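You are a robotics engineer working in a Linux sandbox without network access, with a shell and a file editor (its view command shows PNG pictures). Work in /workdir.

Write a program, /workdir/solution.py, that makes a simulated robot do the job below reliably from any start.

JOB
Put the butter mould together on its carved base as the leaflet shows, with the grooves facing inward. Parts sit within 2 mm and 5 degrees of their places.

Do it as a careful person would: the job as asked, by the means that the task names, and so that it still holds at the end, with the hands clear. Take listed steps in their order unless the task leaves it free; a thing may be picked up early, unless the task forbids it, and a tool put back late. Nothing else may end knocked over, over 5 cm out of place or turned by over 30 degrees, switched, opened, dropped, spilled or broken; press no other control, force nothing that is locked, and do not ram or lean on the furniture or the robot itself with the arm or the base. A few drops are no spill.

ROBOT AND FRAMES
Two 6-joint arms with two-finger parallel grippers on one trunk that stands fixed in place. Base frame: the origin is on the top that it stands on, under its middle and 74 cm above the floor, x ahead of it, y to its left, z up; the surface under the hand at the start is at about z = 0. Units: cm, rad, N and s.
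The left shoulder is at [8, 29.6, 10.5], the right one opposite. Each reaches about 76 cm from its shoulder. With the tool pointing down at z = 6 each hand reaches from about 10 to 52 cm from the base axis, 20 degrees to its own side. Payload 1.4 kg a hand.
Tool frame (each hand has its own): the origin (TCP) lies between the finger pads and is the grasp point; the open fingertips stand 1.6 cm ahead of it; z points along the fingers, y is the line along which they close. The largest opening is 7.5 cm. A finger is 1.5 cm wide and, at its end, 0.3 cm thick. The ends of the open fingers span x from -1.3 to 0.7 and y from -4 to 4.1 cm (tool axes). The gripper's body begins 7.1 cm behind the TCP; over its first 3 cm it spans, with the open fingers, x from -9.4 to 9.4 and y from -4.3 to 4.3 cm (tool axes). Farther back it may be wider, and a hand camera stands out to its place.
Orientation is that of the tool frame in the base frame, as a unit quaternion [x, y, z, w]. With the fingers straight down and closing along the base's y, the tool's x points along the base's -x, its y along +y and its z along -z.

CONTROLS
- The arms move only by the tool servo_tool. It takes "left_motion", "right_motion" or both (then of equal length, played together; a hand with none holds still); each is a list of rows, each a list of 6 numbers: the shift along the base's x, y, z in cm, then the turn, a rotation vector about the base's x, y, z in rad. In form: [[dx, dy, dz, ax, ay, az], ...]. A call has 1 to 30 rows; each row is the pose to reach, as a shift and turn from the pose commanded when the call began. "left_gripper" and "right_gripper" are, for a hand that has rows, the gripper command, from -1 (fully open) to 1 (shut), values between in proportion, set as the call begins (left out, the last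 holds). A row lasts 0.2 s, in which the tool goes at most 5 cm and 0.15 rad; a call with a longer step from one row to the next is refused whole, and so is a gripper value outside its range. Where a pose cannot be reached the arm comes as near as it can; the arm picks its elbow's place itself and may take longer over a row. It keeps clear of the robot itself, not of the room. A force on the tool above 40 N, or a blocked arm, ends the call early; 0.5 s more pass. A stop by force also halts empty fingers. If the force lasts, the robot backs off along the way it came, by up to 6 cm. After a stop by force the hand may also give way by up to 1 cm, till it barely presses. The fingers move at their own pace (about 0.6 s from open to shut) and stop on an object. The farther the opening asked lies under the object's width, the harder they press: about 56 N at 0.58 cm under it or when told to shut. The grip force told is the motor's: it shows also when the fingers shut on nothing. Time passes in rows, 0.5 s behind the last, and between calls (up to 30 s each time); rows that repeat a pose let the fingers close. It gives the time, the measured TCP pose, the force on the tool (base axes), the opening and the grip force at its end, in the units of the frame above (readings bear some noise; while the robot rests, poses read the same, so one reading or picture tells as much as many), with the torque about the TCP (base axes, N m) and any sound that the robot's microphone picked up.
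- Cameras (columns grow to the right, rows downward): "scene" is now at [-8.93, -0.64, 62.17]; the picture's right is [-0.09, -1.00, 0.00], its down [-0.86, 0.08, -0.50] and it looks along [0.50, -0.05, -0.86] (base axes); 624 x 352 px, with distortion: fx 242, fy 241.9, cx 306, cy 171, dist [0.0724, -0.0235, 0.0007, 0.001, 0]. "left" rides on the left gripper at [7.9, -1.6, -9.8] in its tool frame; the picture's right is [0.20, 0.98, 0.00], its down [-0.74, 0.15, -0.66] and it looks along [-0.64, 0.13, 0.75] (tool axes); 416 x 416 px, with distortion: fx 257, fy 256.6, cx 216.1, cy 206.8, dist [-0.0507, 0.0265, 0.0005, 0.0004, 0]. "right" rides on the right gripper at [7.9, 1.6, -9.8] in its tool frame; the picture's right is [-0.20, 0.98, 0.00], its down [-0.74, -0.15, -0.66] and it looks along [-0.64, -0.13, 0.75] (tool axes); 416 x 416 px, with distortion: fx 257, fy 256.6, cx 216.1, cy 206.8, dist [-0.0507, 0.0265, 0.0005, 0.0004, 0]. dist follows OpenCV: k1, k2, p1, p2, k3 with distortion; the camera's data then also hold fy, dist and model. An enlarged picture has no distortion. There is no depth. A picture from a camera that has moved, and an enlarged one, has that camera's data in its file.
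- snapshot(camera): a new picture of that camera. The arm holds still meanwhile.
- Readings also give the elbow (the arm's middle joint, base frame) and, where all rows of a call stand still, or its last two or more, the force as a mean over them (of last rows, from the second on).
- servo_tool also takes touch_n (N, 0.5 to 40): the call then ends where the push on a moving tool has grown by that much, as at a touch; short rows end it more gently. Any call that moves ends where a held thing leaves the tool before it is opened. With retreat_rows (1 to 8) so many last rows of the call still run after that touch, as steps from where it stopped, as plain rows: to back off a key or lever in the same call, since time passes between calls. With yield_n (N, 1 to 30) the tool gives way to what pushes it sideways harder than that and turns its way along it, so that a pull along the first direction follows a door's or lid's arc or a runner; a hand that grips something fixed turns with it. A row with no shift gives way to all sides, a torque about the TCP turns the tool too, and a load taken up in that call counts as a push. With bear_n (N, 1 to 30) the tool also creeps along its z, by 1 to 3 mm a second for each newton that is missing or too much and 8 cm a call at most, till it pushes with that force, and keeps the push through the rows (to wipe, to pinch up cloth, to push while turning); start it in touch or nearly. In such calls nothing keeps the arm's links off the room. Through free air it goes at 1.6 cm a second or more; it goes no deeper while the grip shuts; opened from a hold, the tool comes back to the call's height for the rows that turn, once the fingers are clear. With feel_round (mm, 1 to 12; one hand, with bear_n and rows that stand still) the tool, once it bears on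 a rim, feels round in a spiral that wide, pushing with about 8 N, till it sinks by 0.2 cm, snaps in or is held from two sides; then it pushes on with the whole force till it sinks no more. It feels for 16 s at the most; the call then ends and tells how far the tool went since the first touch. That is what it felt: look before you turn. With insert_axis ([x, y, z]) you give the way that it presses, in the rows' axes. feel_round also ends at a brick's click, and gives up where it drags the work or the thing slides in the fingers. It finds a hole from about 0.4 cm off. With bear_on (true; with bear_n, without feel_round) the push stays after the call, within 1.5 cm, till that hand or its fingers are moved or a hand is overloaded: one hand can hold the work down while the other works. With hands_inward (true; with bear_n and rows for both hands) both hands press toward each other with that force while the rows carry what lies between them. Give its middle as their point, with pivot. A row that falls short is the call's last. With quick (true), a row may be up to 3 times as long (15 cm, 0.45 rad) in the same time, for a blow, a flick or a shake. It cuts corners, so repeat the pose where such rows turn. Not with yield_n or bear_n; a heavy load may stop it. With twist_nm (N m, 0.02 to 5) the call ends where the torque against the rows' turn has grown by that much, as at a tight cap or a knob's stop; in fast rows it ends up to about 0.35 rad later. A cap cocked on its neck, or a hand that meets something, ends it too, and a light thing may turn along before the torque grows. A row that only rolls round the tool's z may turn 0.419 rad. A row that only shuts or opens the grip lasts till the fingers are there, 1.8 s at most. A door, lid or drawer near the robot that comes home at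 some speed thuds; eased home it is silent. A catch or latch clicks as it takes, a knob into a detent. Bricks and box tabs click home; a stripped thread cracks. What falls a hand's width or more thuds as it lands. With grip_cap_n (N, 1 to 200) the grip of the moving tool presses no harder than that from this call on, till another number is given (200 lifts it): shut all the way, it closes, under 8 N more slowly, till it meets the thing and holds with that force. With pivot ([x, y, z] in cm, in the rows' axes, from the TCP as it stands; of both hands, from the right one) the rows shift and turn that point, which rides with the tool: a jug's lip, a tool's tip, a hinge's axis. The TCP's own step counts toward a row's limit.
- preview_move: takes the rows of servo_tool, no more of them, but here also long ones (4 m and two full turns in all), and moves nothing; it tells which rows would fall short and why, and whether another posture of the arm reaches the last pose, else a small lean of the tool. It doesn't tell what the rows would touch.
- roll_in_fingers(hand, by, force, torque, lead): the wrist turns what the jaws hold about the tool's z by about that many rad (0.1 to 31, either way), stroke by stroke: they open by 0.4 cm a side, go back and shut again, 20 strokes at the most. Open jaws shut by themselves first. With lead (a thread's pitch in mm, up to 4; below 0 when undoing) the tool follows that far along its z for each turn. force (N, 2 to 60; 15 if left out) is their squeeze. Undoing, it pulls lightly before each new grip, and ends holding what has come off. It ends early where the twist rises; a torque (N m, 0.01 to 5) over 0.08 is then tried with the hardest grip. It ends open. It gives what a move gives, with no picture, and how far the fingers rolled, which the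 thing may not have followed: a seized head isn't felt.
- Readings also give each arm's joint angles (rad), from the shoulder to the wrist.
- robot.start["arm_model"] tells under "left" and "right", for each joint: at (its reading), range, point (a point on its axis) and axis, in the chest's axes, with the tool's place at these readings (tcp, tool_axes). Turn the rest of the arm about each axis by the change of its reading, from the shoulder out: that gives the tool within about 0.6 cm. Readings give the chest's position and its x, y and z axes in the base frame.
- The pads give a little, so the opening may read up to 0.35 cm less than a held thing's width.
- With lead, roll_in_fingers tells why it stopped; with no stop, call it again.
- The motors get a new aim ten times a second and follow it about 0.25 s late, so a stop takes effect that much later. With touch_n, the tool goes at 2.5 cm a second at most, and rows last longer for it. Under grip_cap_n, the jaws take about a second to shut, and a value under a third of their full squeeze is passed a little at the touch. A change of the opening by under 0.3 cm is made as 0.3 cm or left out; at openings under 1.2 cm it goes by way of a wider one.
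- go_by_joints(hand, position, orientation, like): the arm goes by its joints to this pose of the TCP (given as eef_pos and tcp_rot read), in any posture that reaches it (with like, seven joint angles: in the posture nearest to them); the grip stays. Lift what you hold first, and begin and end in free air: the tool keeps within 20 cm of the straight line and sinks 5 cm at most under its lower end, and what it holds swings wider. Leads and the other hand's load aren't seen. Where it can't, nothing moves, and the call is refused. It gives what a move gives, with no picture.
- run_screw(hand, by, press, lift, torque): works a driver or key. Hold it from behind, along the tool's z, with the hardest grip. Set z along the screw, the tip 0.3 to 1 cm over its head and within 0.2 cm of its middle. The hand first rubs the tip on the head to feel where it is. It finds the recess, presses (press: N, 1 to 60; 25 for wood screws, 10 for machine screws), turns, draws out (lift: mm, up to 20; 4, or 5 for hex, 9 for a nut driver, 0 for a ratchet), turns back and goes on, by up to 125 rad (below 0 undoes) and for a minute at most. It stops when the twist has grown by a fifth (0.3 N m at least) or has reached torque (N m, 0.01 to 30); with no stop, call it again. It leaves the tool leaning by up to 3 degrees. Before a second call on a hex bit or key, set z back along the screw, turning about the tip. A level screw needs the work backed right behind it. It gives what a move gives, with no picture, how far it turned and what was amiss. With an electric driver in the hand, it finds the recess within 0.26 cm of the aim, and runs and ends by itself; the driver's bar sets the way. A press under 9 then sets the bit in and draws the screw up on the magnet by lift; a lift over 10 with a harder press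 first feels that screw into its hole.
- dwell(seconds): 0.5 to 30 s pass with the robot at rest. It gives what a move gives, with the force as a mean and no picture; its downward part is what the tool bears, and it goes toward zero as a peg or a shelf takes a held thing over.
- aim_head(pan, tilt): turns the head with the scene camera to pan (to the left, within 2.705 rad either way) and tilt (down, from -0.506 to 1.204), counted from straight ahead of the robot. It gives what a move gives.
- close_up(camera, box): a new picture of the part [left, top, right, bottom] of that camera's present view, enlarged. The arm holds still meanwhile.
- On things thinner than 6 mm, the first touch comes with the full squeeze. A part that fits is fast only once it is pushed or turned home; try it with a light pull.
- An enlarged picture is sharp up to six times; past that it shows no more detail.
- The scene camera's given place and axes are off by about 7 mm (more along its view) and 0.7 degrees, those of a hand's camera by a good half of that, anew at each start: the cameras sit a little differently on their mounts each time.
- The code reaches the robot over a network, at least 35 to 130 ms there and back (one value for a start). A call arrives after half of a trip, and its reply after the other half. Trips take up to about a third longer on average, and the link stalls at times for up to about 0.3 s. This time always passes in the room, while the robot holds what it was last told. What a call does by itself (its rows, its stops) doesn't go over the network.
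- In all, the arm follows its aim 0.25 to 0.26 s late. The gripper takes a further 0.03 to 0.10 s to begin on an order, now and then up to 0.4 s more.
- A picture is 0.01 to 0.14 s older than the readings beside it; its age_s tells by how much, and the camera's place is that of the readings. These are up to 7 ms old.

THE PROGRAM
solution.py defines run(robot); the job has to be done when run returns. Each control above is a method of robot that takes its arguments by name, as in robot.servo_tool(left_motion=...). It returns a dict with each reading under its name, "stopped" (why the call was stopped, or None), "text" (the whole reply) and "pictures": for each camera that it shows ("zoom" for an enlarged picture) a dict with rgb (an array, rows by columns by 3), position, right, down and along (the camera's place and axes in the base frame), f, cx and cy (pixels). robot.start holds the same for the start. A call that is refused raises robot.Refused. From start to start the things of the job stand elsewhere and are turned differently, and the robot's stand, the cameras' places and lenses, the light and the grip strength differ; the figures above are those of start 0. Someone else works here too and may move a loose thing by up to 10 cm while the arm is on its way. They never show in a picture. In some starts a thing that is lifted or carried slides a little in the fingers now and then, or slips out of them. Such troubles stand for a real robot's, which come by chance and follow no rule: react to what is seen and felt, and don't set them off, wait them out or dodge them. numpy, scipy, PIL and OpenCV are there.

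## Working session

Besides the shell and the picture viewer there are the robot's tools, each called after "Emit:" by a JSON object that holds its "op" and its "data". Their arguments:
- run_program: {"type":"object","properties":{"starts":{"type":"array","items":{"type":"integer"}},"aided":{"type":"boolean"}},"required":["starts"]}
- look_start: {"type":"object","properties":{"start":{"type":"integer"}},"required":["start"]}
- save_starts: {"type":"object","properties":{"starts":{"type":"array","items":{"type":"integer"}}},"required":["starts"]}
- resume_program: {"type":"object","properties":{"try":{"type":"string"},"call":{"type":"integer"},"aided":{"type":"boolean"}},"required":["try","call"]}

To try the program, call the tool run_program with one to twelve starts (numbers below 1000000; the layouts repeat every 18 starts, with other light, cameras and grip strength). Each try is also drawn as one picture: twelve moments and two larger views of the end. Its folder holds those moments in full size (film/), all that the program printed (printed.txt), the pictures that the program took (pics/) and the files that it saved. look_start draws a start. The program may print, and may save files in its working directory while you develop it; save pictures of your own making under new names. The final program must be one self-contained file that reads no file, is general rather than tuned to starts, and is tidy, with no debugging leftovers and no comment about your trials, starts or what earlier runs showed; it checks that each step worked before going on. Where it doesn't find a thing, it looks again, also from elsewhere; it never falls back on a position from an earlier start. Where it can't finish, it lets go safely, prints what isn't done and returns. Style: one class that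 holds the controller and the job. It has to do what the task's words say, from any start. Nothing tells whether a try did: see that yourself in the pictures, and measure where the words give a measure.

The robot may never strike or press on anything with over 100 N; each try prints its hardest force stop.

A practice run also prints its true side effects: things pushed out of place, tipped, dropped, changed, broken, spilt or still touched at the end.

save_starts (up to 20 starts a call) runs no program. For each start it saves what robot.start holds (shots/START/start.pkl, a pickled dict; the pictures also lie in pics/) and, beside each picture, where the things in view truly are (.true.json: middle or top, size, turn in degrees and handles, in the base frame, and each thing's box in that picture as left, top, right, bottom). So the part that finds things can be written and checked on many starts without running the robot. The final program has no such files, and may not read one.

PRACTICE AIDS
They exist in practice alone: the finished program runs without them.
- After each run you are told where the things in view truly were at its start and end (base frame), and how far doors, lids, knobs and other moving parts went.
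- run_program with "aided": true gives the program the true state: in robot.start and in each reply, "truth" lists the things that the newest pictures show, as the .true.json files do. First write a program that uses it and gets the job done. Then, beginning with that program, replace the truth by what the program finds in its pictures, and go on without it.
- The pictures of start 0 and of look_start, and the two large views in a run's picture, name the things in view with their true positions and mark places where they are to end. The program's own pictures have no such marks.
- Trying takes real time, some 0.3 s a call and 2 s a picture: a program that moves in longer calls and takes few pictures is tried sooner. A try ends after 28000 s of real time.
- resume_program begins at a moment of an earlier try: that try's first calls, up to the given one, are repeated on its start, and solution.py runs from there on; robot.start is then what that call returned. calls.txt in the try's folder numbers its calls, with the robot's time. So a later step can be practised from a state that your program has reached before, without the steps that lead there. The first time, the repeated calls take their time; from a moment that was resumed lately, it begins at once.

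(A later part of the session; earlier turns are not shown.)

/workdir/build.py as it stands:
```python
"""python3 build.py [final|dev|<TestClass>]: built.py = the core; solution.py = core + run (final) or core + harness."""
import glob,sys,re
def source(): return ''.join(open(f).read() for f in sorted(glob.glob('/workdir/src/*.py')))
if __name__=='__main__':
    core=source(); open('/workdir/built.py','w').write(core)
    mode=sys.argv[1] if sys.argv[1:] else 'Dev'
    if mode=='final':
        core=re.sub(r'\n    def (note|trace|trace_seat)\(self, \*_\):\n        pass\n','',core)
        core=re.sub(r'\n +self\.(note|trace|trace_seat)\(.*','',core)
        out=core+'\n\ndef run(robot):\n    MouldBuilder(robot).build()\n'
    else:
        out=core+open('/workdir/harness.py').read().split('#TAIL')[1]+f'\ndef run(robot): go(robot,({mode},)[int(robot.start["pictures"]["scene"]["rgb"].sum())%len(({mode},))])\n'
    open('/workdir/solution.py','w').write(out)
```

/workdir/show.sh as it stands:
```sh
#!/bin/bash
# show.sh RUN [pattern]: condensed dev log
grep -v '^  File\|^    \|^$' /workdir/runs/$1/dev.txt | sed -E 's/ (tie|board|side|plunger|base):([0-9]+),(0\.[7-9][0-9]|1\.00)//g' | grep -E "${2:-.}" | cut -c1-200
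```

Emit:
{"op": "run_program", "data": {"starts": [10]}}

```text
start 10: the program ran to its end; ended at 187 s after 108 calls; force stops 0; side effects: none; picture: runs/020_start10/film.png
truly, at the start (base frame, cm): carved mould base middle [31.8, -18.2, 1.1], turned -116.0 degrees; grooved mould side middle [12.1, -10.0, 3.1], turned -76.0 degrees; mould end board middle [48.6, -21.0, 2.7], turned -77.0 degrees; brass tie middle [45.5, -8.0, 1.3], turned -149.0 degrees; grooved mould side middle [14.6, 2.4, 3.1], turned -29.0 degrees; mould end board middle [41.5, -30.1, 2.7], turned -4.0 degrees; brass tie middle [56.5, -15.4, 1.3], turned 174.0 degrees; butter plunger middle [21.9, 15.8, 4.2], turned 86.0 degrees; butter mould leaflet middle [53.2, 11.2, 13.3], turned -46.0 degrees; coarse salt crock middle [14.1, 52.3, 6.0], turned -30.0 degrees
truly, at the end (base frame, cm): carved mould base middle [31.8, -18.2, 1.1], turned -116.0 degrees; grooved mould side middle [28.5, -16.6, 4.5], turned -116.0 degrees; mould end board middle [48.6, -21.0, 2.7], turned -77.0 degrees; brass tie middle [45.5, -8.0, 1.3], turned -149.0 degrees; grooved mould side middle [35.1, -19.9, 4.5], turned 64.0 degrees; mould end board middle [33.1, -43.2, 2.7], turned -36.0 degrees; brass tie middle [56.5, -15.4, 1.3], turned 174.0 degrees; butter plunger middle [21.9, 15.8, 4.2], turned 86.0 degrees; coarse salt crock middle [14.1, 52.3, 6.0], turned -30.0 degrees
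Not done: 2 x board, 2 x tie, 1 x plunger
~~~~~~~^^
  File "solution.py", line 1844, in build
    self.advance(self.next_kind())
    ~~~~~~~~~~~~^^^^^^^^^^^^^^^^^^
  File "solution.py", line 1806, in advance
    self.insert(arm, choice.seat, choice.goal)
    ~~~~~~~~~~~^^^^^^^^^^^^^^^^^^^^^^^^^^^^^^^
  File "solution.py", line 1960, in insert
    s.give_up(); raise KeyError('quit')
                 ^^^^^^^^^^^^^^^^^^^^^^
KeyError: 'quit'

calls 109 real 217 cpu 28 seated 2
```

```bash
cd /workdir && cat > check.py <<'EOF'
"""check.py RUNPREFIX: compact summary of dev logs"""
import sys,glob,re,pickle
for d in sorted(glob.glob(f'/workdir/runs/{sys.argv[1]}_start*'),key=lambda d:int(d.split('start')[1])):
    L=open(d+'/dev.txt').read().splitlines()
    c=lambda p:sum(bool(re.search(p,l)) for l in L)
    F=max(max(abs(float(x)) for x in re.search(r'F \[(.*?)\]',l).group(1).split(',')) for l in L if ' F [' in l)
    print(d.split('start')[1],'takes',c('at grip'),'hovers',c('hover seen'),'wiggles',c('wiggled'),'downs',c('down seen'),'rests',c('put down'),'refind',c('sw=-1'),'Fmax',F,[l.split('TROUBLE')[0].split()[0]+l.split('TROUBLE')[1] for l in L if 'TROUBLE' in l][:4])
EOF
python3 build.py Dev; ls runs/019_start0 | grep -v look; du -sh runs; df -h /workdir | tail -1
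```

```text
calls.txt
dev.txt
film
film.png
log.pkl
pics
printed.txt
snaps.pkl
solution.py
4.8G	runs
/dev/vda        252G  6.3G   75G   8% /
```

Emit:
{"op": "run_program", "data": {"starts": [100,101,102,103,104,105,106,107,108,109,110,111]}}

```text
start 100: the program ran to its end; ended at 385 s after 269 calls; force stops 0; side effects: none; picture: runs/021_start100/film.png
truly, at the start (base frame, cm): carved mould base middle [31.8, -18.2, 1.1], turned -116.0 degrees; grooved mould side middle [12.1, -10.0, 3.1], turned -76.0 degrees; mould end board middle [48.6, -21.0, 2.7], turned -77.0 degrees; brass tie middle [45.5, -8.0, 1.3], turned -149.0 degrees; grooved mould side middle [14.6, 2.4, 3.1], turned -29.0 degrees; mould end board middle [41.5, -30.1, 2.7], turned -4.0 degrees; brass tie middle [56.5, -15.4, 1.3], turned 174.0 degrees; butter plunger middle [21.9, 15.8, 4.2], turned 86.0 degrees; butter mould leaflet middle [53.2, 11.2, 13.3], turned -46.0 degrees; coarse salt crock middle [14.1, 52.3, 6.0], turned -30.0 degrees
truly, at the end (base frame, cm): carved mould base middle [31.8, -18.2, 1.1], turned -116.0 degrees; grooved mould side middle [28.5, -16.6, 4.5], turned -116.0 degrees; mould end board middle [34.4, -13.0, 4.9], turned -116.0 degrees; brass tie middle [28.5, -24.9, 7.1], turned 64.0 degrees; grooved mould side middle [35.1, -19.9, 4.5], turned 64.0 degrees; mould end board middle [29.2, -23.4, 4.9], turned 64.0 degrees; brass tie middle [35.1, -11.6, 7.1], turned 64.0 degrees; butter plunger middle [31.8, -18.1, 6.4], turned 64.0 degrees; coarse salt crock middle [14.1, 52.3, 6.0], turned -30.0 degrees
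The butter mould is put together.
calls 270 real 548 cpu 40 seated 7

start 101: the program ran to its end; ended at 389 s after 266 calls; force stops 0; side effects: none; picture: runs/021_start101/film.png
truly, at the start (base frame, cm): carved mould base middle [39.1, -14.5, 1.1], turned -78.0 degrees; grooved mould side middle [14.1, -4.1, 3.1], turned -37.0 degrees; mould end board middle [44.6, -30.6, 2.7], turned -71.0 degrees; brass tie middle [44.3, -40.3, 1.3], turned -125.0 degrees; grooved mould side middle [20.3, -2.5, 3.1], turned -50.0 degrees; mould end board middle [56.0, -30.3, 2.7], turned -7.0 degrees; brass tie middle [65.7, -36.7, 1.3], turned -114.0 degrees; butter plunger middle [29.5, 3.7, 4.2], turned 135.0 degrees; coarse salt crock middle [21.2, 45.3, 6.0], turned -30.0 degrees; butter mould leaflet middle [62.6, -1.8, 13.3], turned -51.0 degrees
truly, at the end (base frame, cm): carved mould base middle [39.1, -14.4, 1.1], turned -78.0 degrees; grooved mould side middle [35.4, -15.2, 4.5], turned -79.0 degrees; mould end board middle [40.2, -20.2, 4.9], turned -79.0 degrees; brass tie middle [40.5, -21.8, 7.1], turned -78.0 degrees; grooved mould side middle [42.7, -13.7, 4.5], turned 102.0 degrees; mould end board middle [37.9, -8.8, 4.9], turned -79.0 degrees; brass tie middle [37.6, -7.2, 7.1], turned -78.0 degrees; butter plunger middle [39.1, -14.6, 6.4], turned 101.0 degrees; coarse salt crock middle [21.2, 45.3, 6.0], turned -30.0 degrees
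The butter mould is put together.
calls 267 real 568 cpu 37 seated 7

start 102: the program ran to its end; ended at 390 s after 265 calls; force stops 0; side effects: none; picture: runs/021_start102/film.png
truly, at the start (base frame, cm): carved mould base middle [43.6, 18.6, 1.1], turned 121.0 degrees; grooved mould side middle [43.6, 40.6, 3.1], turned -118.0 degrees; mould end board middle [35.3, 6.5, 2.7], turned -172.0 degrees; brass tie middle [34.8, -4.4, 1.3], turned 69.0 degrees; grooved mould side middle [59.8, 33.7, 3.1], turned -136.0 degrees; mould end board middle [28.7, 11.5, 2.7], turned -132.0 degrees; brass tie middle [19.4, 14.9, 1.3], turned -33.0 degrees; butter plunger middle [64.1, 24.8, 4.2], turned -177.0 degrees; glazed butter bowl middle [23.5, -43.3, 3.6], turned 135.0 degrees; butter mould leaflet middle [61.5, -3.4, 13.3], turned -136.0 degrees
truly, at the end (base frame, cm): carved mould base middle [43.6, 18.5, 1.1], turned 121.0 degrees; grooved mould side middle [40.4, 16.6, 4.5], turned -59.0 degrees; mould end board middle [46.6, 13.5, 4.9], turned -59.0 degrees; brass tie middle [47.5, 12.2, 7.1], turned 121.0 degrees; grooved mould side middle [46.8, 20.4, 4.5], turned 121.0 degrees; mould end board middle [40.6, 23.5, 4.9], turned -59.0 degrees; brass tie middle [39.8, 24.9, 7.1], turned 121.0 degrees; butter plunger middle [43.6, 18.6, 6.4], turned 121.0 degrees; glazed butter bowl middle [23.5, -43.3, 3.6], turned 135.0 degrees
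The butter mould is put together.
calls 266 real 548 cpu 39 seated 7

start 103: the program ran to its end; ended at 418 s after 275 calls; force stops 0; side effects: none; picture: runs/021_start103/film.png
truly, at the start (base frame, cm): carved mould base middle [36.3, -24.2, 1.1], turned -176.0 degrees; grooved mould side middle [12.3, -15.1, 3.1], turned -43.0 degrees; mould end board middle [49.2, -33.6, 2.7], turned -33.0 degrees; brass tie middle [57.1, -19.1, 1.3], turned -22.0 degrees; grooved mould side middle [21.9, 1.0, 3.1], turned -38.0 degrees; mould end board middle [58.6, -35.2, 2.7], turned -30.0 degrees; brass tie middle [37.6, -2.7, 1.3], turned 46.0 degrees; butter plunger middle [25.6, 10.7, 4.2], turned -34.0 degrees; coarse salt crock middle [21.2, 45.3, 6.0], turned -30.0 degrees; butter mould leaflet middle [59.5, 6.0, 13.3], turned -46.0 degrees
truly, at the end (base frame, cm): carved mould base middle [36.3, -24.2, 1.1], turned -176.0 degrees; grooved mould side middle [36.0, -20.6, 4.5], turned -176.0 degrees; mould end board middle [42.1, -23.9, 4.9], turned 4.0 degrees; brass tie middle [28.9, -24.8, 7.1], turned 3.0 degrees; grooved mould side middle [36.5, -27.9, 4.5], turned 4.0 degrees; mould end board middle [30.4, -24.6, 4.9], turned 4.0 degrees; brass tie middle [43.6, -23.8, 7.1], turned -176.0 degrees; butter plunger middle [36.2, -24.2, 6.4], turned 4.0 degrees; coarse salt crock middle [21.2, 45.3, 6.0], turned -30.0 degrees
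The butter mould is put together.
calls 276 real 589 cpu 39 seated 7

start 104: the program ran to its end; ended at 455 s after 309 calls; force stops 0; side effects: none; picture: runs/021_start104/film.png
truly, at the start (base frame, cm): carved mould base middle [41.4, -13.8, 1.1], turned -150.0 degrees; grooved mould side middle [16.5, -9.5, 3.1], turned -34.0 degrees; mould end board middle [37.1, -34.8, 2.7], turned -65.0 degrees; brass tie middle [56.2, -21.5, 1.3], turned -38.0 degrees; grooved mould side middle [20.4, -1.4, 3.1], turned -45.0 degrees; mould end board middle [54.9, -36.6, 2.7], turned -69.0 degrees; brass tie middle [67.2, -28.6, 1.3], turned 66.0 degrees; butter plunger middle [31.2, 3.4, 4.2], turned -108.0 degrees; coarse salt crock middle [21.2, 45.3, 6.0], turned -30.0 degrees; butter mould leaflet middle [60.7, 4.7, 13.3], turned -46.0 degrees
truly, at the end (base frame, cm): carved mould base middle [39.2, -17.1, 1.1], turned -130.0 degrees; grooved mould side middle [42.0, -19.5, 4.5], turned 50.0 degrees; mould end board middle [35.4, -21.5, 4.9], turned -130.0 degrees; brass tie middle [34.3, -22.7, 7.1], turned -130.0 degrees; grooved mould side middle [36.3, -14.7, 4.5], turned -131.0 degrees; mould end board middle [43.0, -12.7, 4.9], turned -130.0 degrees; brass tie middle [44.0, -11.5, 7.1], turned -130.0 degrees; butter plunger middle [39.1, -17.1, 6.4], turned -130.0 degrees; coarse salt crock middle [21.2, 45.3, 6.0], turned -30.0 degrees
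The butter mould is put together.
calls 310 real 633 cpu 43 seated 7

start 105: the program ran to its end; ended at 422 s after 293 calls; force stops 0; side effects: none; picture: runs/021_start105/film.png
truly, at the start (base frame, cm): carved mould base middle [37.8, -15.7, 1.1], turned 150.0 degrees; grooved mould side middle [13.4, -7.4, 3.1], turned -35.0 degrees; mould end board middle [50.6, -28.9, 2.7], turned -84.0 degrees; brass tie middle [71.2, -26.7, 1.3], turned 63.0 degrees; grooved mould side middle [19.7, 1.8, 3.1], turned -36.0 degrees; mould end board middle [39.9, -37.6, 2.7], turned -72.0 degrees; brass tie middle [60.6, -34.8, 1.3], turned -139.0 degrees; butter plunger middle [31.9, 5.5, 4.2], turned -25.0 degrees; coarse salt crock middle [21.2, 45.3, 6.0], turned -30.0 degrees; butter mould leaflet middle [56.7, 6.8, 13.3], turned -41.0 degrees
truly, at the end (base frame, cm): carved mould base middle [37.8, -15.7, 1.1], turned 150.0 degrees; grooved mould side middle [39.6, -12.5, 4.5], turned 150.0 degrees; mould end board middle [42.8, -18.6, 4.9], turned -30.0 degrees; brass tie middle [44.1, -19.4, 7.1], turned 150.0 degrees; grooved mould side middle [35.9, -18.9, 4.5], turned -30.0 degrees; mould end board middle [32.7, -12.7, 4.9], turned -30.0 degrees; brass tie middle [31.3, -11.9, 7.1], turned -30.0 degrees; butter plunger middle [37.8, -15.6, 6.4], turned -30.0 degrees; coarse salt crock middle [21.2, 45.3, 6.0], turned -30.0 degrees
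The butter mould is put together.
calls 294 real 594 cpu 40 seated 7

start 106: the program ran to its end; ended at 468 s after 344 calls; force stops 0; side effects: none; picture: runs/021_start106/film.png
truly, at the start (base frame, cm): carved mould base middle [41.6, 10.4, 1.1], turned -88.0 degrees; grooved mould side middle [42.8, 45.0, 3.1], turned -134.0 degrees; mould end board middle [19.6, 10.4, 2.7], turned -155.0 degrees; brass tie middle [24.1, 27.5, 1.3], turned -93.0 degrees; grooved mould side middle [56.9, 35.2, 3.1], turned -123.0 degrees; mould end board middle [29.6, -0.6, 2.7], turned -145.0 degrees; brass tie middle [12.9, -0.7, 1.3], turned 158.0 degrees; butter plunger middle [59.7, 21.2, 4.2], turned 157.0 degrees; glazed butter bowl middle [23.5, -43.3, 3.6], turned 135.0 degrees; butter mould leaflet middle [60.2, -5.8, 13.3], turned -135.0 degrees
truly, at the end (base frame, cm): carved mould base middle [41.6, 10.4, 1.1], turned -88.0 degrees; grooved mould side middle [45.2, 10.5, 4.5], turned 92.0 degrees; mould end board middle [41.3, 16.2, 4.9], turned -88.0 degrees; brass tie middle [41.2, 17.8, 7.1], turned -88.0 degrees; grooved mould side middle [37.9, 10.2, 4.5], turned -88.0 degrees; mould end board middle [41.8, 4.6, 4.9], turned -88.0 degrees; brass tie middle [41.8, 3.0, 7.1], turned -88.0 degrees; butter plunger middle [41.6, 10.3, 6.4], turned 92.0 degrees; glazed butter bowl middle [23.5, -43.3, 3.6], turned 135.0 degrees
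26 the left hand does not see the parts where they were
122 the right hand does not see the parts where they were
The butter mould is put together.
calls 345 real 675 cpu 48 seated 7

start 107: the program ran to its end; ended at 431 s after 306 calls; force stops 0; side effects: none; picture: runs/021_start107/film.png
truly, at the start (base frame, cm): carved mould base middle [43.1, -11.7, 1.1], turned 33.0 degrees; grooved mould side middle [15.3, -14.1, 3.1], turned -31.0 degrees; mould end board middle [42.8, -32.9, 2.7], turned -39.0 degrees; brass tie middle [55.3, -17.7, 1.3], turned 159.0 degrees; grooved mould side middle [30.3, 10.9, 3.1], turned -22.0 degrees; mould end board middle [60.5, -36.1, 2.7], turned -56.0 degrees; brass tie middle [73.6, -30.9, 1.3], turned 68.0 degrees; butter plunger middle [26.2, -26.2, 4.2], turned 96.0 degrees; coarse salt crock middle [21.2, 45.3, 6.0], turned -30.0 degrees; butter mould leaflet middle [63.7, 2.2, 13.3], turned -44.0 degrees
truly, at the end (base frame, cm): carved mould base middle [41.8, -13.5, 1.1], turned 53.0 degrees; grooved mould side middle [38.8, -11.3, 4.5], turned -127.0 degrees; mould end board middle [38.3, -18.2, 4.9], turned -127.0 degrees; brass tie middle [37.3, -19.4, 7.1], turned 53.0 degrees; grooved mould side middle [44.7, -15.8, 4.5], turned 53.0 degrees; mould end board middle [45.3, -8.9, 4.9], turned -127.0 degrees; brass tie middle [46.2, -7.6, 7.1], turned -127.0 degrees; butter plunger middle [41.7, -13.6, 6.4], turned 53.0 degrees; coarse salt crock middle [21.2, 45.3, 6.0], turned -30.0 degrees
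The butter mould is put together.
calls 307 real 605 cpu 42 seated 7

start 108: the program ran to its end; ended at 400 s after 269 calls; force stops 0; side effects: none; picture: runs/021_start108/film.png
truly, at the start (base frame, cm): carved mould base middle [33.6, -8.9, 1.1], turned -9.0 degrees; grooved mould side middle [12.6, -14.0, 3.1], turned -41.0 degrees; mould end board middle [23.5, -25.0, 2.7], turned -60.0 degrees; brass tie middle [50.4, -23.1, 1.3], turned 14.0 degrees; grooved mould side middle [12.3, 7.9, 3.1], turned -15.0 degrees; mould end board middle [27.3, -29.7, 2.7], turned -10.0 degrees; brass tie middle [63.9, -19.1, 1.3], turned 180.0 degrees; butter plunger middle [25.7, 12.9, 4.2], turned -161.0 degrees; butter mould leaflet middle [55.2, 11.3, 13.3], turned -43.0 degrees; coarse salt crock middle [14.1, 52.3, 6.0], turned -30.0 degrees
truly, at the end (base frame, cm): carved mould base middle [33.6, -8.9, 1.1], turned -9.0 degrees; grooved mould side middle [34.2, -5.3, 4.5], turned 171.0 degrees; mould end board middle [27.9, -8.0, 4.9], turned -9.0 degrees; brass tie middle [26.3, -7.8, 7.1], turned 171.0 degrees; grooved mould side middle [33.0, -12.6, 4.5], turned -9.0 degrees; mould end board middle [39.4, -9.8, 4.9], turned -9.0 degrees; brass tie middle [40.9, -10.1, 7.1], turned 171.0 degrees; butter plunger middle [33.7, -8.9, 6.4], turned 171.0 degrees; coarse salt crock middle [14.1, 52.3, 6.0], turned -30.0 degrees
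The butter mould is put together.
calls 270 real 581 cpu 40 seated 7

start 109: the program ran to its end; ended at 454 s after 308 calls; force stops 0; side effects: none; picture: runs/021_start109/film.png
truly, at the start (base frame, cm): carved mould base middle [30.2, 32.6, 1.1], turned -49.0 degrees; grooved mould side middle [53.7, 39.7, 3.1], turned -130.0 degrees; mould end board middle [26.6, 12.2, 2.7], turned -170.0 degrees; brass tie middle [31.6, 1.7, 1.3], turned -13.0 degrees; grooved mould side middle [58.8, 35.3, 3.1], turned -148.0 degrees; mould end board middle [25.1, -3.6, 2.7], turned -137.0 degrees; brass tie middle [44.7, 9.4, 1.3], turned 162.0 degrees; butter plunger middle [61.2, 24.0, 4.2], turned -140.0 degrees; glazed butter bowl middle [23.5, -43.3, 3.6], turned 135.0 degrees; butter mould leaflet middle [63.4, -0.9, 13.3], turned -136.0 degrees
truly, at the end (base frame, cm): carved mould base middle [30.2, 32.6, 1.1], turned -49.0 degrees; grooved mould side middle [33.0, 35.1, 4.5], turned 131.0 degrees; mould end board middle [34.0, 28.2, 4.9], turned -49.0 degrees; brass tie middle [25.2, 38.3, 7.1], turned 131.0 degrees; grooved mould side middle [27.4, 30.2, 4.5], turned -49.0 degrees; mould end board middle [26.4, 37.0, 4.9], turned -49.0 degrees; brass tie middle [35.0, 27.1, 7.1], turned -49.0 degrees; butter plunger middle [30.2, 32.7, 6.4], turned -49.0 degrees; glazed butter bowl middle [23.5, -43.3, 3.6], turned 135.0 degrees
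The butter mould is put together.
calls 309 real 653 cpu 39 seated 7

start 110: the program ran to its end; ended at 392 s after 267 calls; force stops 0; side effects: none; picture: runs/021_start110/film.png
truly, at the start (base frame, cm): carved mould base middle [34.4, -16.7, 1.1], turned 44.0 degrees; grooved mould side middle [8.8, -10.9, 3.1], turned -6.0 degrees; mould end board middle [37.2, -31.5, 2.7], turned -31.0 degrees; brass tie middle [48.8, -28.9, 1.3], turned 62.0 degrees; grooved mould side middle [17.7, -6.7, 3.1], turned -36.0 degrees; mould end board middle [42.3, -41.9, 2.7], turned -52.0 degrees; brass tie middle [57.0, -41.2, 1.3], turned 164.0 degrees; butter plunger middle [20.7, 15.5, 4.2], turned 58.0 degrees; butter mould leaflet middle [59.2, -4.2, 13.3], turned -46.0 degrees; coarse salt crock middle [14.1, 45.3, 6.0], turned -30.0 degrees
truly, at the end (base frame, cm): carved mould base middle [34.4, -16.7, 1.1], turned 44.0 degrees; grooved mould side middle [37.0, -19.4, 4.5], turned 44.0 degrees; mould end board middle [38.6, -12.7, 4.9], turned -136.0 degrees; brass tie middle [29.1, -21.8, 7.1], turned 44.0 degrees; grooved mould side middle [31.8, -14.1, 4.5], turned -136.0 degrees; mould end board middle [30.2, -20.8, 4.9], turned -136.0 degrees; brass tie middle [39.7, -11.6, 7.1], turned 44.0 degrees; butter plunger middle [34.4, -16.6, 6.4], turned 44.0 degrees; coarse salt crock middle [14.1, 45.3, 6.0], turned -30.0 degrees
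The butter mould is put together.
calls 268 real 579 cpu 38 seated 7

start 111: the program ran to its end; ended at 560 s after 386 calls; force stops 0; side effects: none; picture: runs/021_start111/film.png
truly, at the start (base frame, cm): carved mould base middle [36.5, -16.7, 1.1], turned -141.0 degrees; grooved mould side middle [17.8, -9.7, 3.1], turned -30.0 degrees; mould end board middle [46.2, -36.6, 2.7], turned -75.0 degrees; brass tie middle [74.4, -30.3, 1.3], turned -99.0 degrees; grooved mould side middle [24.0, 1.0, 3.1], turned -26.0 degrees; mould end board middle [56.3, -30.2, 2.7], turned -45.0 degrees; brass tie middle [64.4, -35.8, 1.3], turned -140.0 degrees; butter plunger middle [28.3, 12.6, 4.2], turned 46.0 degrees; coarse salt crock middle [21.2, 45.3, 6.0], turned -30.0 degrees; butter mould leaflet middle [57.4, 1.1, 13.3], turned -51.0 degrees
truly, at the end (base frame, cm): carved mould base middle [36.5, -16.7, 1.1], turned -141.0 degrees; grooved mould side middle [38.9, -19.5, 4.5], turned 39.0 degrees; mould end board middle [32.0, -20.3, 4.9], turned -141.0 degrees; brass tie middle [30.8, -21.4, 7.1], turned 40.0 degrees; grooved mould side middle [34.2, -13.8, 4.5], turned -140.0 degrees; mould end board middle [41.0, -12.9, 4.9], turned -141.0 degrees; brass tie middle [42.3, -11.9, 7.1], turned -141.0 degrees; butter plunger middle [36.6, -16.7, 6.4], turned 39.0 degrees; coarse salt crock middle [21.2, 45.3, 6.0], turned -30.0 degrees
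207 the right hand does not see the parts where they were
215 the tie slipped out of the fingers
241 the right arm was stopped: out of reach
251 the tie slipped out of the fingers
297 the right arm was stopped: out of reach
The butter mould is put together.
calls 387 real 760 cpu 55 seated 7
```

```bash
cd /workdir && python3 check.py 021; ./show.sh 021_start106 | awk '($1>=17 && $1<=40) || ($1>=108 && $1<=140)' | grep -v 'n=1.*seat \[.*\]$' | cut -c1-200; ./show.sh 021_start111 | awk '$1>=150 && $1<=312' | grep -v 'look.*sw=0.00' | cut -c1-190
```

```text
100 takes 7 hovers 7 wiggles 0 downs 7 rests 0 refind 0 Fmax 4.8 []
101 takes 7 hovers 7 wiggles 0 downs 8 rests 0 refind 0 Fmax 9.7 []
102 takes 7 hovers 7 wiggles 0 downs 7 rests 0 refind 0 Fmax 6.6 []
103 takes 7 hovers 8 wiggles 1 downs 7 rests 0 refind 0 Fmax 6.1 []
104 takes 9 hovers 7 wiggles 0 downs 7 rests 2 refind 0 Fmax 7.6 []
105 takes 8 hovers 8 wiggles 1 downs 7 rests 1 refind 0 Fmax 6.7 []
106 takes 9 hovers 7 wiggles 0 downs 7 rests 2 refind 0 Fmax 6.1 ['26 the left hand does not see the parts where they were', '122 the right hand does not see the parts where they were']
107 takes 9 hovers 7 wiggles 0 downs 7 rests 2 refind 0 Fmax 8.1 []
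108 takes 7 hovers 7 wiggles 0 downs 7 rests 0 refind 0 Fmax 4.2 []
109 takes 8 hovers 9 wiggles 2 downs 7 rests 1 refind 0 Fmax 9.1 []
110 takes 7 hovers 7 wiggles 0 downs 7 rests 0 refind 0 Fmax 3.8 []
111 takes 10 hovers 7 wiggles 0 downs 8 rests 1 refind 0 Fmax 4.9 ['207 the right hand does not see the parts where they were', '215 the tie slipped out of the fingers', '241 the right arm was stopped: out of reach', '251 the tie slipped out of the fingers']
19 14s survey: base(41.1,9.3,1.1) board(29.1,-1.6,2.7) tie(12.3,-1.6,1.3) tie(23.8,26.5,1.3) board(19.2,9.5,2.7) side(56.7,33.9,3.1) plunger(59.4,19.9,4.2) side(42.6,43.8,3.1)
19 14s plan side at [56.67 33.94] n=1 left cost 8.8 slant 30 twist 0 pad [0. 0. 5.] -> rest [ 22. -21.  -0.]
23 32s   look1 l sw=0.56 hand[-2.9 -8.1 4.5 | -0.84 1.38 -2.58] st=1.3
26 36s   look2 l sw=0.14 hand[1.5 1.6 -2.7 | 0.02 0.54 0.15] st=1.6 side:141,0.36
26 36s   look3 l sw=0.24 hand[1.5 1.6 -2.7 | 0.02 0.54 0.15] st=1.6 side:141,0.36
26 36s TROUBLE the left hand does not see the parts where they were
36 41s survey: base(41.1,9.3,1.1) board(29.1,-1.6,2.7) tie(12.2,-1.6,1.3) tie(23.7,26.5,1.3) board(19.2,9.5,2.7) side(56.8,34.0,3.1) plunger(59.4,19.9,4.2) side(42.7,43.9,3.1)
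36 41s plan side at [56.76 34.  ] n=1 left cost 10.8 slant 30 twist 0 pad [3.5 0.  5. ] -> rest [ 28.5 -22.   -0. ]
40 48s   look4 l sw=0.48 hand[-5.2 -12.7 0.8 | -1.23 0.67 -4.89] st=2.0
108 148s at grip [-0.4 0.5 -0.1 | 0.02 0.08 0.07] F [1.3, 0.0, 0.0] w 3.4
110 150s plan side at [ 21.79 -20.7 ] n=1 right cost 9.3 slant 22 twist -0 pad [0. 0. 5.] -> rest [21.5 -8.  -0. ]
115 158s   look19 r sw=0.18 hand[-6.3 14.2 -5.1 | -2.58 -1.61 1.37] st=5.0 base:102,0.63 tie:66,0.53 side:96,0.49 load[-0.0 -0.2 -0.9 | 0.15 0.41 0.00]
117 160s   look20 r sw=0.00 hand[-0.5 4.2 0.0 | -0.17 -0.02 0.13] st=1.7 base:63,0.38 tie:72,0.59 side:102,0.47 load[2.1 -0.1 -0.2 | 0.04 -0.76 0.00]
117 160s   look21 r sw=0.12 hand[-0.5 4.1 0.1 | -0.14 0.01 0.14] st=1.6 base:64,0.39 tie:72,0.59 side:102,0.48 load[2.3 -0.1 -0.1 | 0.06 -0.74 -0.00]
117 160s   look22 r sw=0.22 hand[-0.5 4.1 0.1 | -0.14 0.01 0.14] st=1.6 base:64,0.39 tie:72,0.59 side:102,0.48 load[2.3 -0.1 -0.1 | 0.06 -0.74 -0.00]
119 164s put down [6.2 -3.3 4.5 | -0.76 -1.32 0.32] F [0.7, 0.2, 6.1] w 1.36
122 166s   look23 r sw=0.00 hand[-1.0 0.5 -0.3 | -0.13 -0.05 0.18] st=1.1 base:52,0.58 tie:71,0.57 board:12,0.65 side:117,0.24
122 166s   look24 r sw=0.09 hand[-1.0 0.7 -0.3 | -0.16 -0.04 0.17] st=1.2 base:51,0.57 tie:71,0.57 board:12,0.65 side:114,0.29
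122 166s   look25 r sw=0.19 hand[-1.0 0.7 -0.3 | -0.16 -0.04 0.17] st=1.2 base:51,0.57 tie:71,0.57 board:12,0.65 side:114,0.29
122 166s TROUBLE the right hand does not see the parts where they were
131 172s survey: base(41.1,9.2,1.1) board(29.1,-1.8,2.7) tie(12.3,-1.9,1.3) tie(23.7,26.4,1.3) board(19.2,9.3,2.7) plunger(59.5,20.0,4.2) side(44.8,9.4,4.6)S side(21.5,-4.5,3.1)
135 181s   look26 l sw=0.14 hand[1.4 -2.1 2.3 | -0.33 0.06 -0.11] st=1.2
138 184s   look27 l sw=0.00 hand[-0.2 -0.1 -1.7 | 0.29 0.25 0.04] st=1.2 tie:62,0.69
150 223s down seen [-0.3 -0.0 1.6 | 0.40 -0.07 0.05] F [0.3, 0.7, 1.6] w 0.71
154 226s seat board 50 0.91 [-0.2 0.1 0.8 | -0.86 0.33 0.19]
154 226s plan tie at [ 64.28 -36.8 ] n=1 right cost 5.4 slant 38 twist 0 pad [0.  0.  2.2] -> seat [7.4 0.  5.8]
154 226s plan tie at [ 64.28 -36.8 ] n=1 right cost 5.1 slant 38 twist 0 pad [0.  0.  2.2] -> seat [-7.4  0.   5.8]
154 226s plan tie at [ 74.36 -31.4 ] n=1 right cost 12.4 slant 45 twist 0 pad [0.  3.8 1.9] -> rest [ 48.5 -49.5  -0. ]
154 226s plan tie at [ 74.36 -31.4 ] n=1 right cost 11.9 slant 45 twist 0 pad [0.  3.8 1.9] -> rest [ 30. -41.  -0.]
154 226s plan tie at [ 64.28 -36.8 ] n=1 right cost 5.4 slant 38 twist 0 pad [0.  0.  2.2] -> seat [7.4 0.  5.8]
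159 236s   look29 r sw=0.14 hand[0.2 2.4 -0.7 | 0.24 0.09 0.28] st=0.8
159 236s plan tie at [ 64.3  -36.91] n=1 right cost 7.3 slant 38 twist 0 pad [0.  0.  2.2] -> seat [7.4 0.  5.8]
162 240s   look30 r sw=0.14 hand[-1.1 1.1 -1.3 | 0.28 0.28 0.16] st=0.9
165 247s at grip [-1.5 0.1 -4.7 | -0.24 0.51 -0.03] F [2.8, 1.3, 1.3] w 3.09
167 250s plan tie at [ 63.89 -36.74] n=1 right cost 2.9 slant 38 twist 0 pad [0.  0.  2.2] -> seat [7.4 0.  5.8]
172 255s   look31 r sw=0.14 hand[2.0 -2.3 2.1 | -0.11 -0.53 -0.33] st=1.1 load[0.1 -0.3 -0.6 | -0.16 1.15 -0.22]
179 266s hover seen [-1.0 -0.3 -1.1 | 0.31 0.04 0.09] F [0.0, -0.5, -2.2] w 1.05
180 272s entered [-0.4 0.4 -0.9 | 0.03 0.02 0.05] F [-2.5, -1.9, -0.5] w 1.05
184 277s down seen [1.0 0.2 0.5 | -0.13 -0.35 0.17] F [0.0, 0.1, 0.7] w 1.05
188 280s seat tie 141 0.96 [0.6 -0.0 0.0 | 0.10 -0.00 0.01]
188 280s plan tie at [ 74.42 -31.39] n=1 right cost 11.9 slant 45 twist 0 pad [0.  3.8 1.9] -> rest [15. -9. -0.]
193 287s   look36 r sw=0.16 hand[-0.1 1.6 -1.8 | 0.15 0.28 0.15] st=0.5
193 287s plan tie at [ 74.39 -31.4 ] n=1 right cost 11.9 slant 45 twist 0 pad [0.  3.8 1.9] -> rest [15. -9. -0.]
196 291s   look37 r sw=0.13 hand[-0.6 0.5 0.7 | 0.03 0.15 -0.05] st=0.6
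199 298s at grip [-0.2 -0.2 -1.5 | -0.10 -0.11 0.29] F [1.1, -0.7, -0.3] w 3.13
201 300s plan tie at [ 73.77 -31.42] n=1 right cost 8.5 slant 45 twist -0 pad [0.  3.8 1.9] -> rest [ 35.5 -41.   -0. ]
205 306s   look38 r sw=0.15 hand[0.3 -1.4 -1.9 | -0.71 -0.33 0.06] st=1.4 tie:15,0.66 load[-1.7 -0.3 -3.1 | -0.15 0.56 -0.20]
207 309s   look39 r sw=0.13 hand[-0.7 1.0 -1.0 | 0.11 0.10 -0.00] st=0.5 base:23,0.33 load[0.2 0.0 -0.4 | -0.12 0.19 -0.17]
207 309s   look40 r sw=0.23 hand[-0.2 0.0 -0.8 | 0.04 0.07 -0.05] st=0.4 base:22,0.34 load[0.2 0.0 -0.4 | -0.13 0.19 -0.17]
207 309s TROUBLE the right hand does not see the parts where they were
214 314s survey: base(36.6,-17.4,1.1) board(32.0,-21.0,5.0)S side(34.2,-14.5,4.6)S board(41.0,-13.7,5.0)S tie(42.4,-12.7,7.1)S plunger(28.7,12.1,4.2) side(38.9,-20.3,4.6)S tie(23.6,-43.1,26.
214 314s plan tie at [ 23.38 -42.97] n=1 right cost 8.6 slant 46 twist 1 pad [0.03 3.7  1.56] -> rest [ 43. -47.  -0.]
215 318s TROUBLE the tie slipped out of the fingers
222 320s survey: base(36.6,-17.4,1.1) board(32.0,-21.1,5.0)S side(34.2,-14.6,4.6)S board(41.0,-13.7,5.0)S tie(42.4,-12.7,7.1)S plunger(28.7,12.1,4.2) side(38.8,-20.3,4.6)S tie(40.6,-48.1,0.5
222 320s plan tie at [ 40.76 -49.44] n=1 right cost 22.7 slant 90 twist 0 pad [-0.37  0.    2.  ] -> rest [ 11.   -14.83   4.85]
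226 326s   look41 r sw=0.48 hand[-6.5 -7.8 1.9 | -0.78 1.86 -0.60] st=1.2
226 326s plan tie at [ 40.76 -49.41] n=1 right cost 22.7 slant 90 twist 0 pad [-0.37  0.    2.  ] -> rest [ 10.52 -10.86   4.85]
229 331s   look42 r sw=0.19 hand[1.3 0.4 -3.6 | -0.32 -0.81 -0.12] st=1.1
232 337s at grip [0.3 -0.3 0.4 | 0.05 -0.09 0.03] F [-1.0, -0.9, 0.7] w 3.16
234 340s plan tie at [ 40.31 -49.21] n=1 right cost 12.4 slant 90 twist -0 pad [-0.37 -0.    2.  ] -> rest [ 18.6  -12.26   4.85]
239 350s   look43 r sw=0.29 hand[0.2 4.4 6.4 | -0.25 -1.82 0.43] st=1.2 load[3.1 -0.6 -0.3 | -0.20 -1.53 -0.23]
241 354s TROUBLE the right arm was stopped: out of reach
250 365s survey: base(36.5,-17.4,1.1) board(32.0,-21.1,5.0)S side(34.2,-14.5,4.6)S board(41.0,-13.7,5.0)S tie(42.4,-12.7,7.1)S plunger(28.7,12.1,4.2) side(38.8,-20.3,4.6)S tie(20.0,-41.5,27.
250 365s plan tie at [ 19.26 -42.6 ] n=1 right cost 11.4 slant 90 twist -0 pad [-0.56 -0.24  2.06] -> rest [17.   -3.83  4.85]
251 368s TROUBLE the tie slipped out of the fingers
258 370s survey: base(36.5,-17.4,1.1) board(32.0,-21.1,5.0)S side(34.2,-14.5,4.6)S board(41.0,-13.7,5.0)S tie(42.4,-12.7,7.1)S plunger(28.7,12.1,4.2) side(38.8,-20.3,4.6)S tie(21.6,-39.6,0.5
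258 370s plan tie at [ 20.65 -40.52] n=1 right cost 20.9 slant 90 twist 0 pad [-0.33  0.    2.  ] -> rest [26.97 31.63  4.85]
262 376s   look44 r sw=0.15 hand[0.4 -2.1 -0.3 | -0.65 -0.11 0.28] st=0.9 tie:69,0.53
262 376s   look45 r sw=0.25 hand[0.4 -2.1 -0.3 | -0.65 -0.11 0.28] st=0.9 tie:69,0.53
262 376s plan tie at [ 20.46 -40.55] n=1 right cost 20.9 slant 90 twist 0 pad [-0.33  0.    2.  ] -> rest [ 14.24 -10.11   4.85]
268 388s at grip [0.0 0.2 1.7 | -0.11 0.18 0.51] F [2.0, -2.8, 0.0] w 3.2
270 390s plan tie at [ 20.65 -40.68] n=1 right cost 15.6 slant 90 twist -0 pad [-0.33  0.    2.  ] -> rest [ 17.22 -10.54   4.85]
275 400s   look47 r sw=0.15 hand[0.7 -1.0 -1.6 | -0.55 -0.05 -0.20] st=0.9 tie:37,0.54 load[-0.3 -0.1 -0.7 | -0.01 0.24 0.02]
280 406s put down [3.1 2.7 0.7 | 1.24 -0.82 -0.15] F [0.2, -0.8, 4.9] w 1.16
284 411s plan tie at [17.29 -9.81] n=1 right cost 4.0 slant 38 twist 0 pad [0.  0.  2.2] -> seat [-7.4  0.   5.8]
291 423s   look50 r sw=0.14 hand[0.9 -2.2 -2.3 | -0.26 0.41 -0.22] st=1.1 tie:36,0.64
291 423s plan tie at [16.9  -9.61] n=1 right cost 9.6 slant 45 twist 0 pad [0.  0.  2.2] -> rest [ 37.5 -40.5  -0. ]
297 431s TROUBLE the right arm was stopped: out of reach
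307 442s survey: base(36.6,-17.4,1.1) board(32.1,-21.0,5.0)S side(34.3,-14.5,4.6)S board(41.1,-13.7,5.0)S tie(42.5,-12.7,7.1)S plunger(28.7,12.1,4.2) side(38.9,-20.3,4.6)S tie(15.8,-10.2,4.9
307 442s plan tie at [17.02 -9.74] n=1 right cost 5.9 slant 38 twist 0 pad [0.  0.  2.6] -> seat [-7.4  0.   5.8]
311 449s   look52 r sw=0.12 hand[0.1 -0.9 -0.5 | -0.40 0.14 -0.05] st=0.7 tie:11,0.41
311 449s plan tie at [16.97 -9.79] n=1 right cost 5.9 slant 38 twist 0 pad [0.  0.  2.6] -> seat [-7.4  0.   5.8]
```

```bash
cd /workdir && ls && wc -l src/*.py && cat build.py
```

```text
__pycache__
build.py
built.py
check.py
dev.py
ed.py
exp_lib.py
harness.py
mont.py
pics
runs
shots
show.sh
solution.py
src
start0
tmp
   84 src/a_math.py
   60 src/b_shapes.py
  346 src/c_vision.py
  113 src/d_arm.py
   76 src/e_room.py
  116 src/f_parts.py
   47 src/g_hand.py
   91 src/h_grips.py
  190 src/m_core.py
  169 src/n_survey.py
  153 src/o_plan.py
  140 src/p_look.py
  267 src/q_job.py
 1852 total
"""python3 build.py [final|dev|<TestClass>]: built.py = the core; solution.py = core + run (final) or core + harness."""
import glob,sys,re
def source(): return ''.join(open(f).read() for f in sorted(glob.glob('/workdir/src/*.py')))
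if __name__=='__main__':
    core=source(); open('/workdir/built.py','w').write(core)
    mode=sys.argv[1] if sys.argv[1:] else 'Dev'
    if mode=='final':
        core=re.sub(r'\n    def (note|trace|trace_seat)\(self, \*_\):\n        pass\n','',core)
        core=re.sub(r'\n +self\.(note|trace|trace_seat)\(.*','',core)
        out=core+'\n\ndef run(robot):\n    MouldBuilder(robot).build()\n'
    else:
        out=core+open('/workdir/harness.py').read().split('#TAIL')[1]+f'\ndef run(robot): go(robot,({mode},)[int(robot.start["pictures"]["scene"]["rgb"].sum())%len(({mode},))])\n'
    open('/workdir/solution.py','w').write(out)
```

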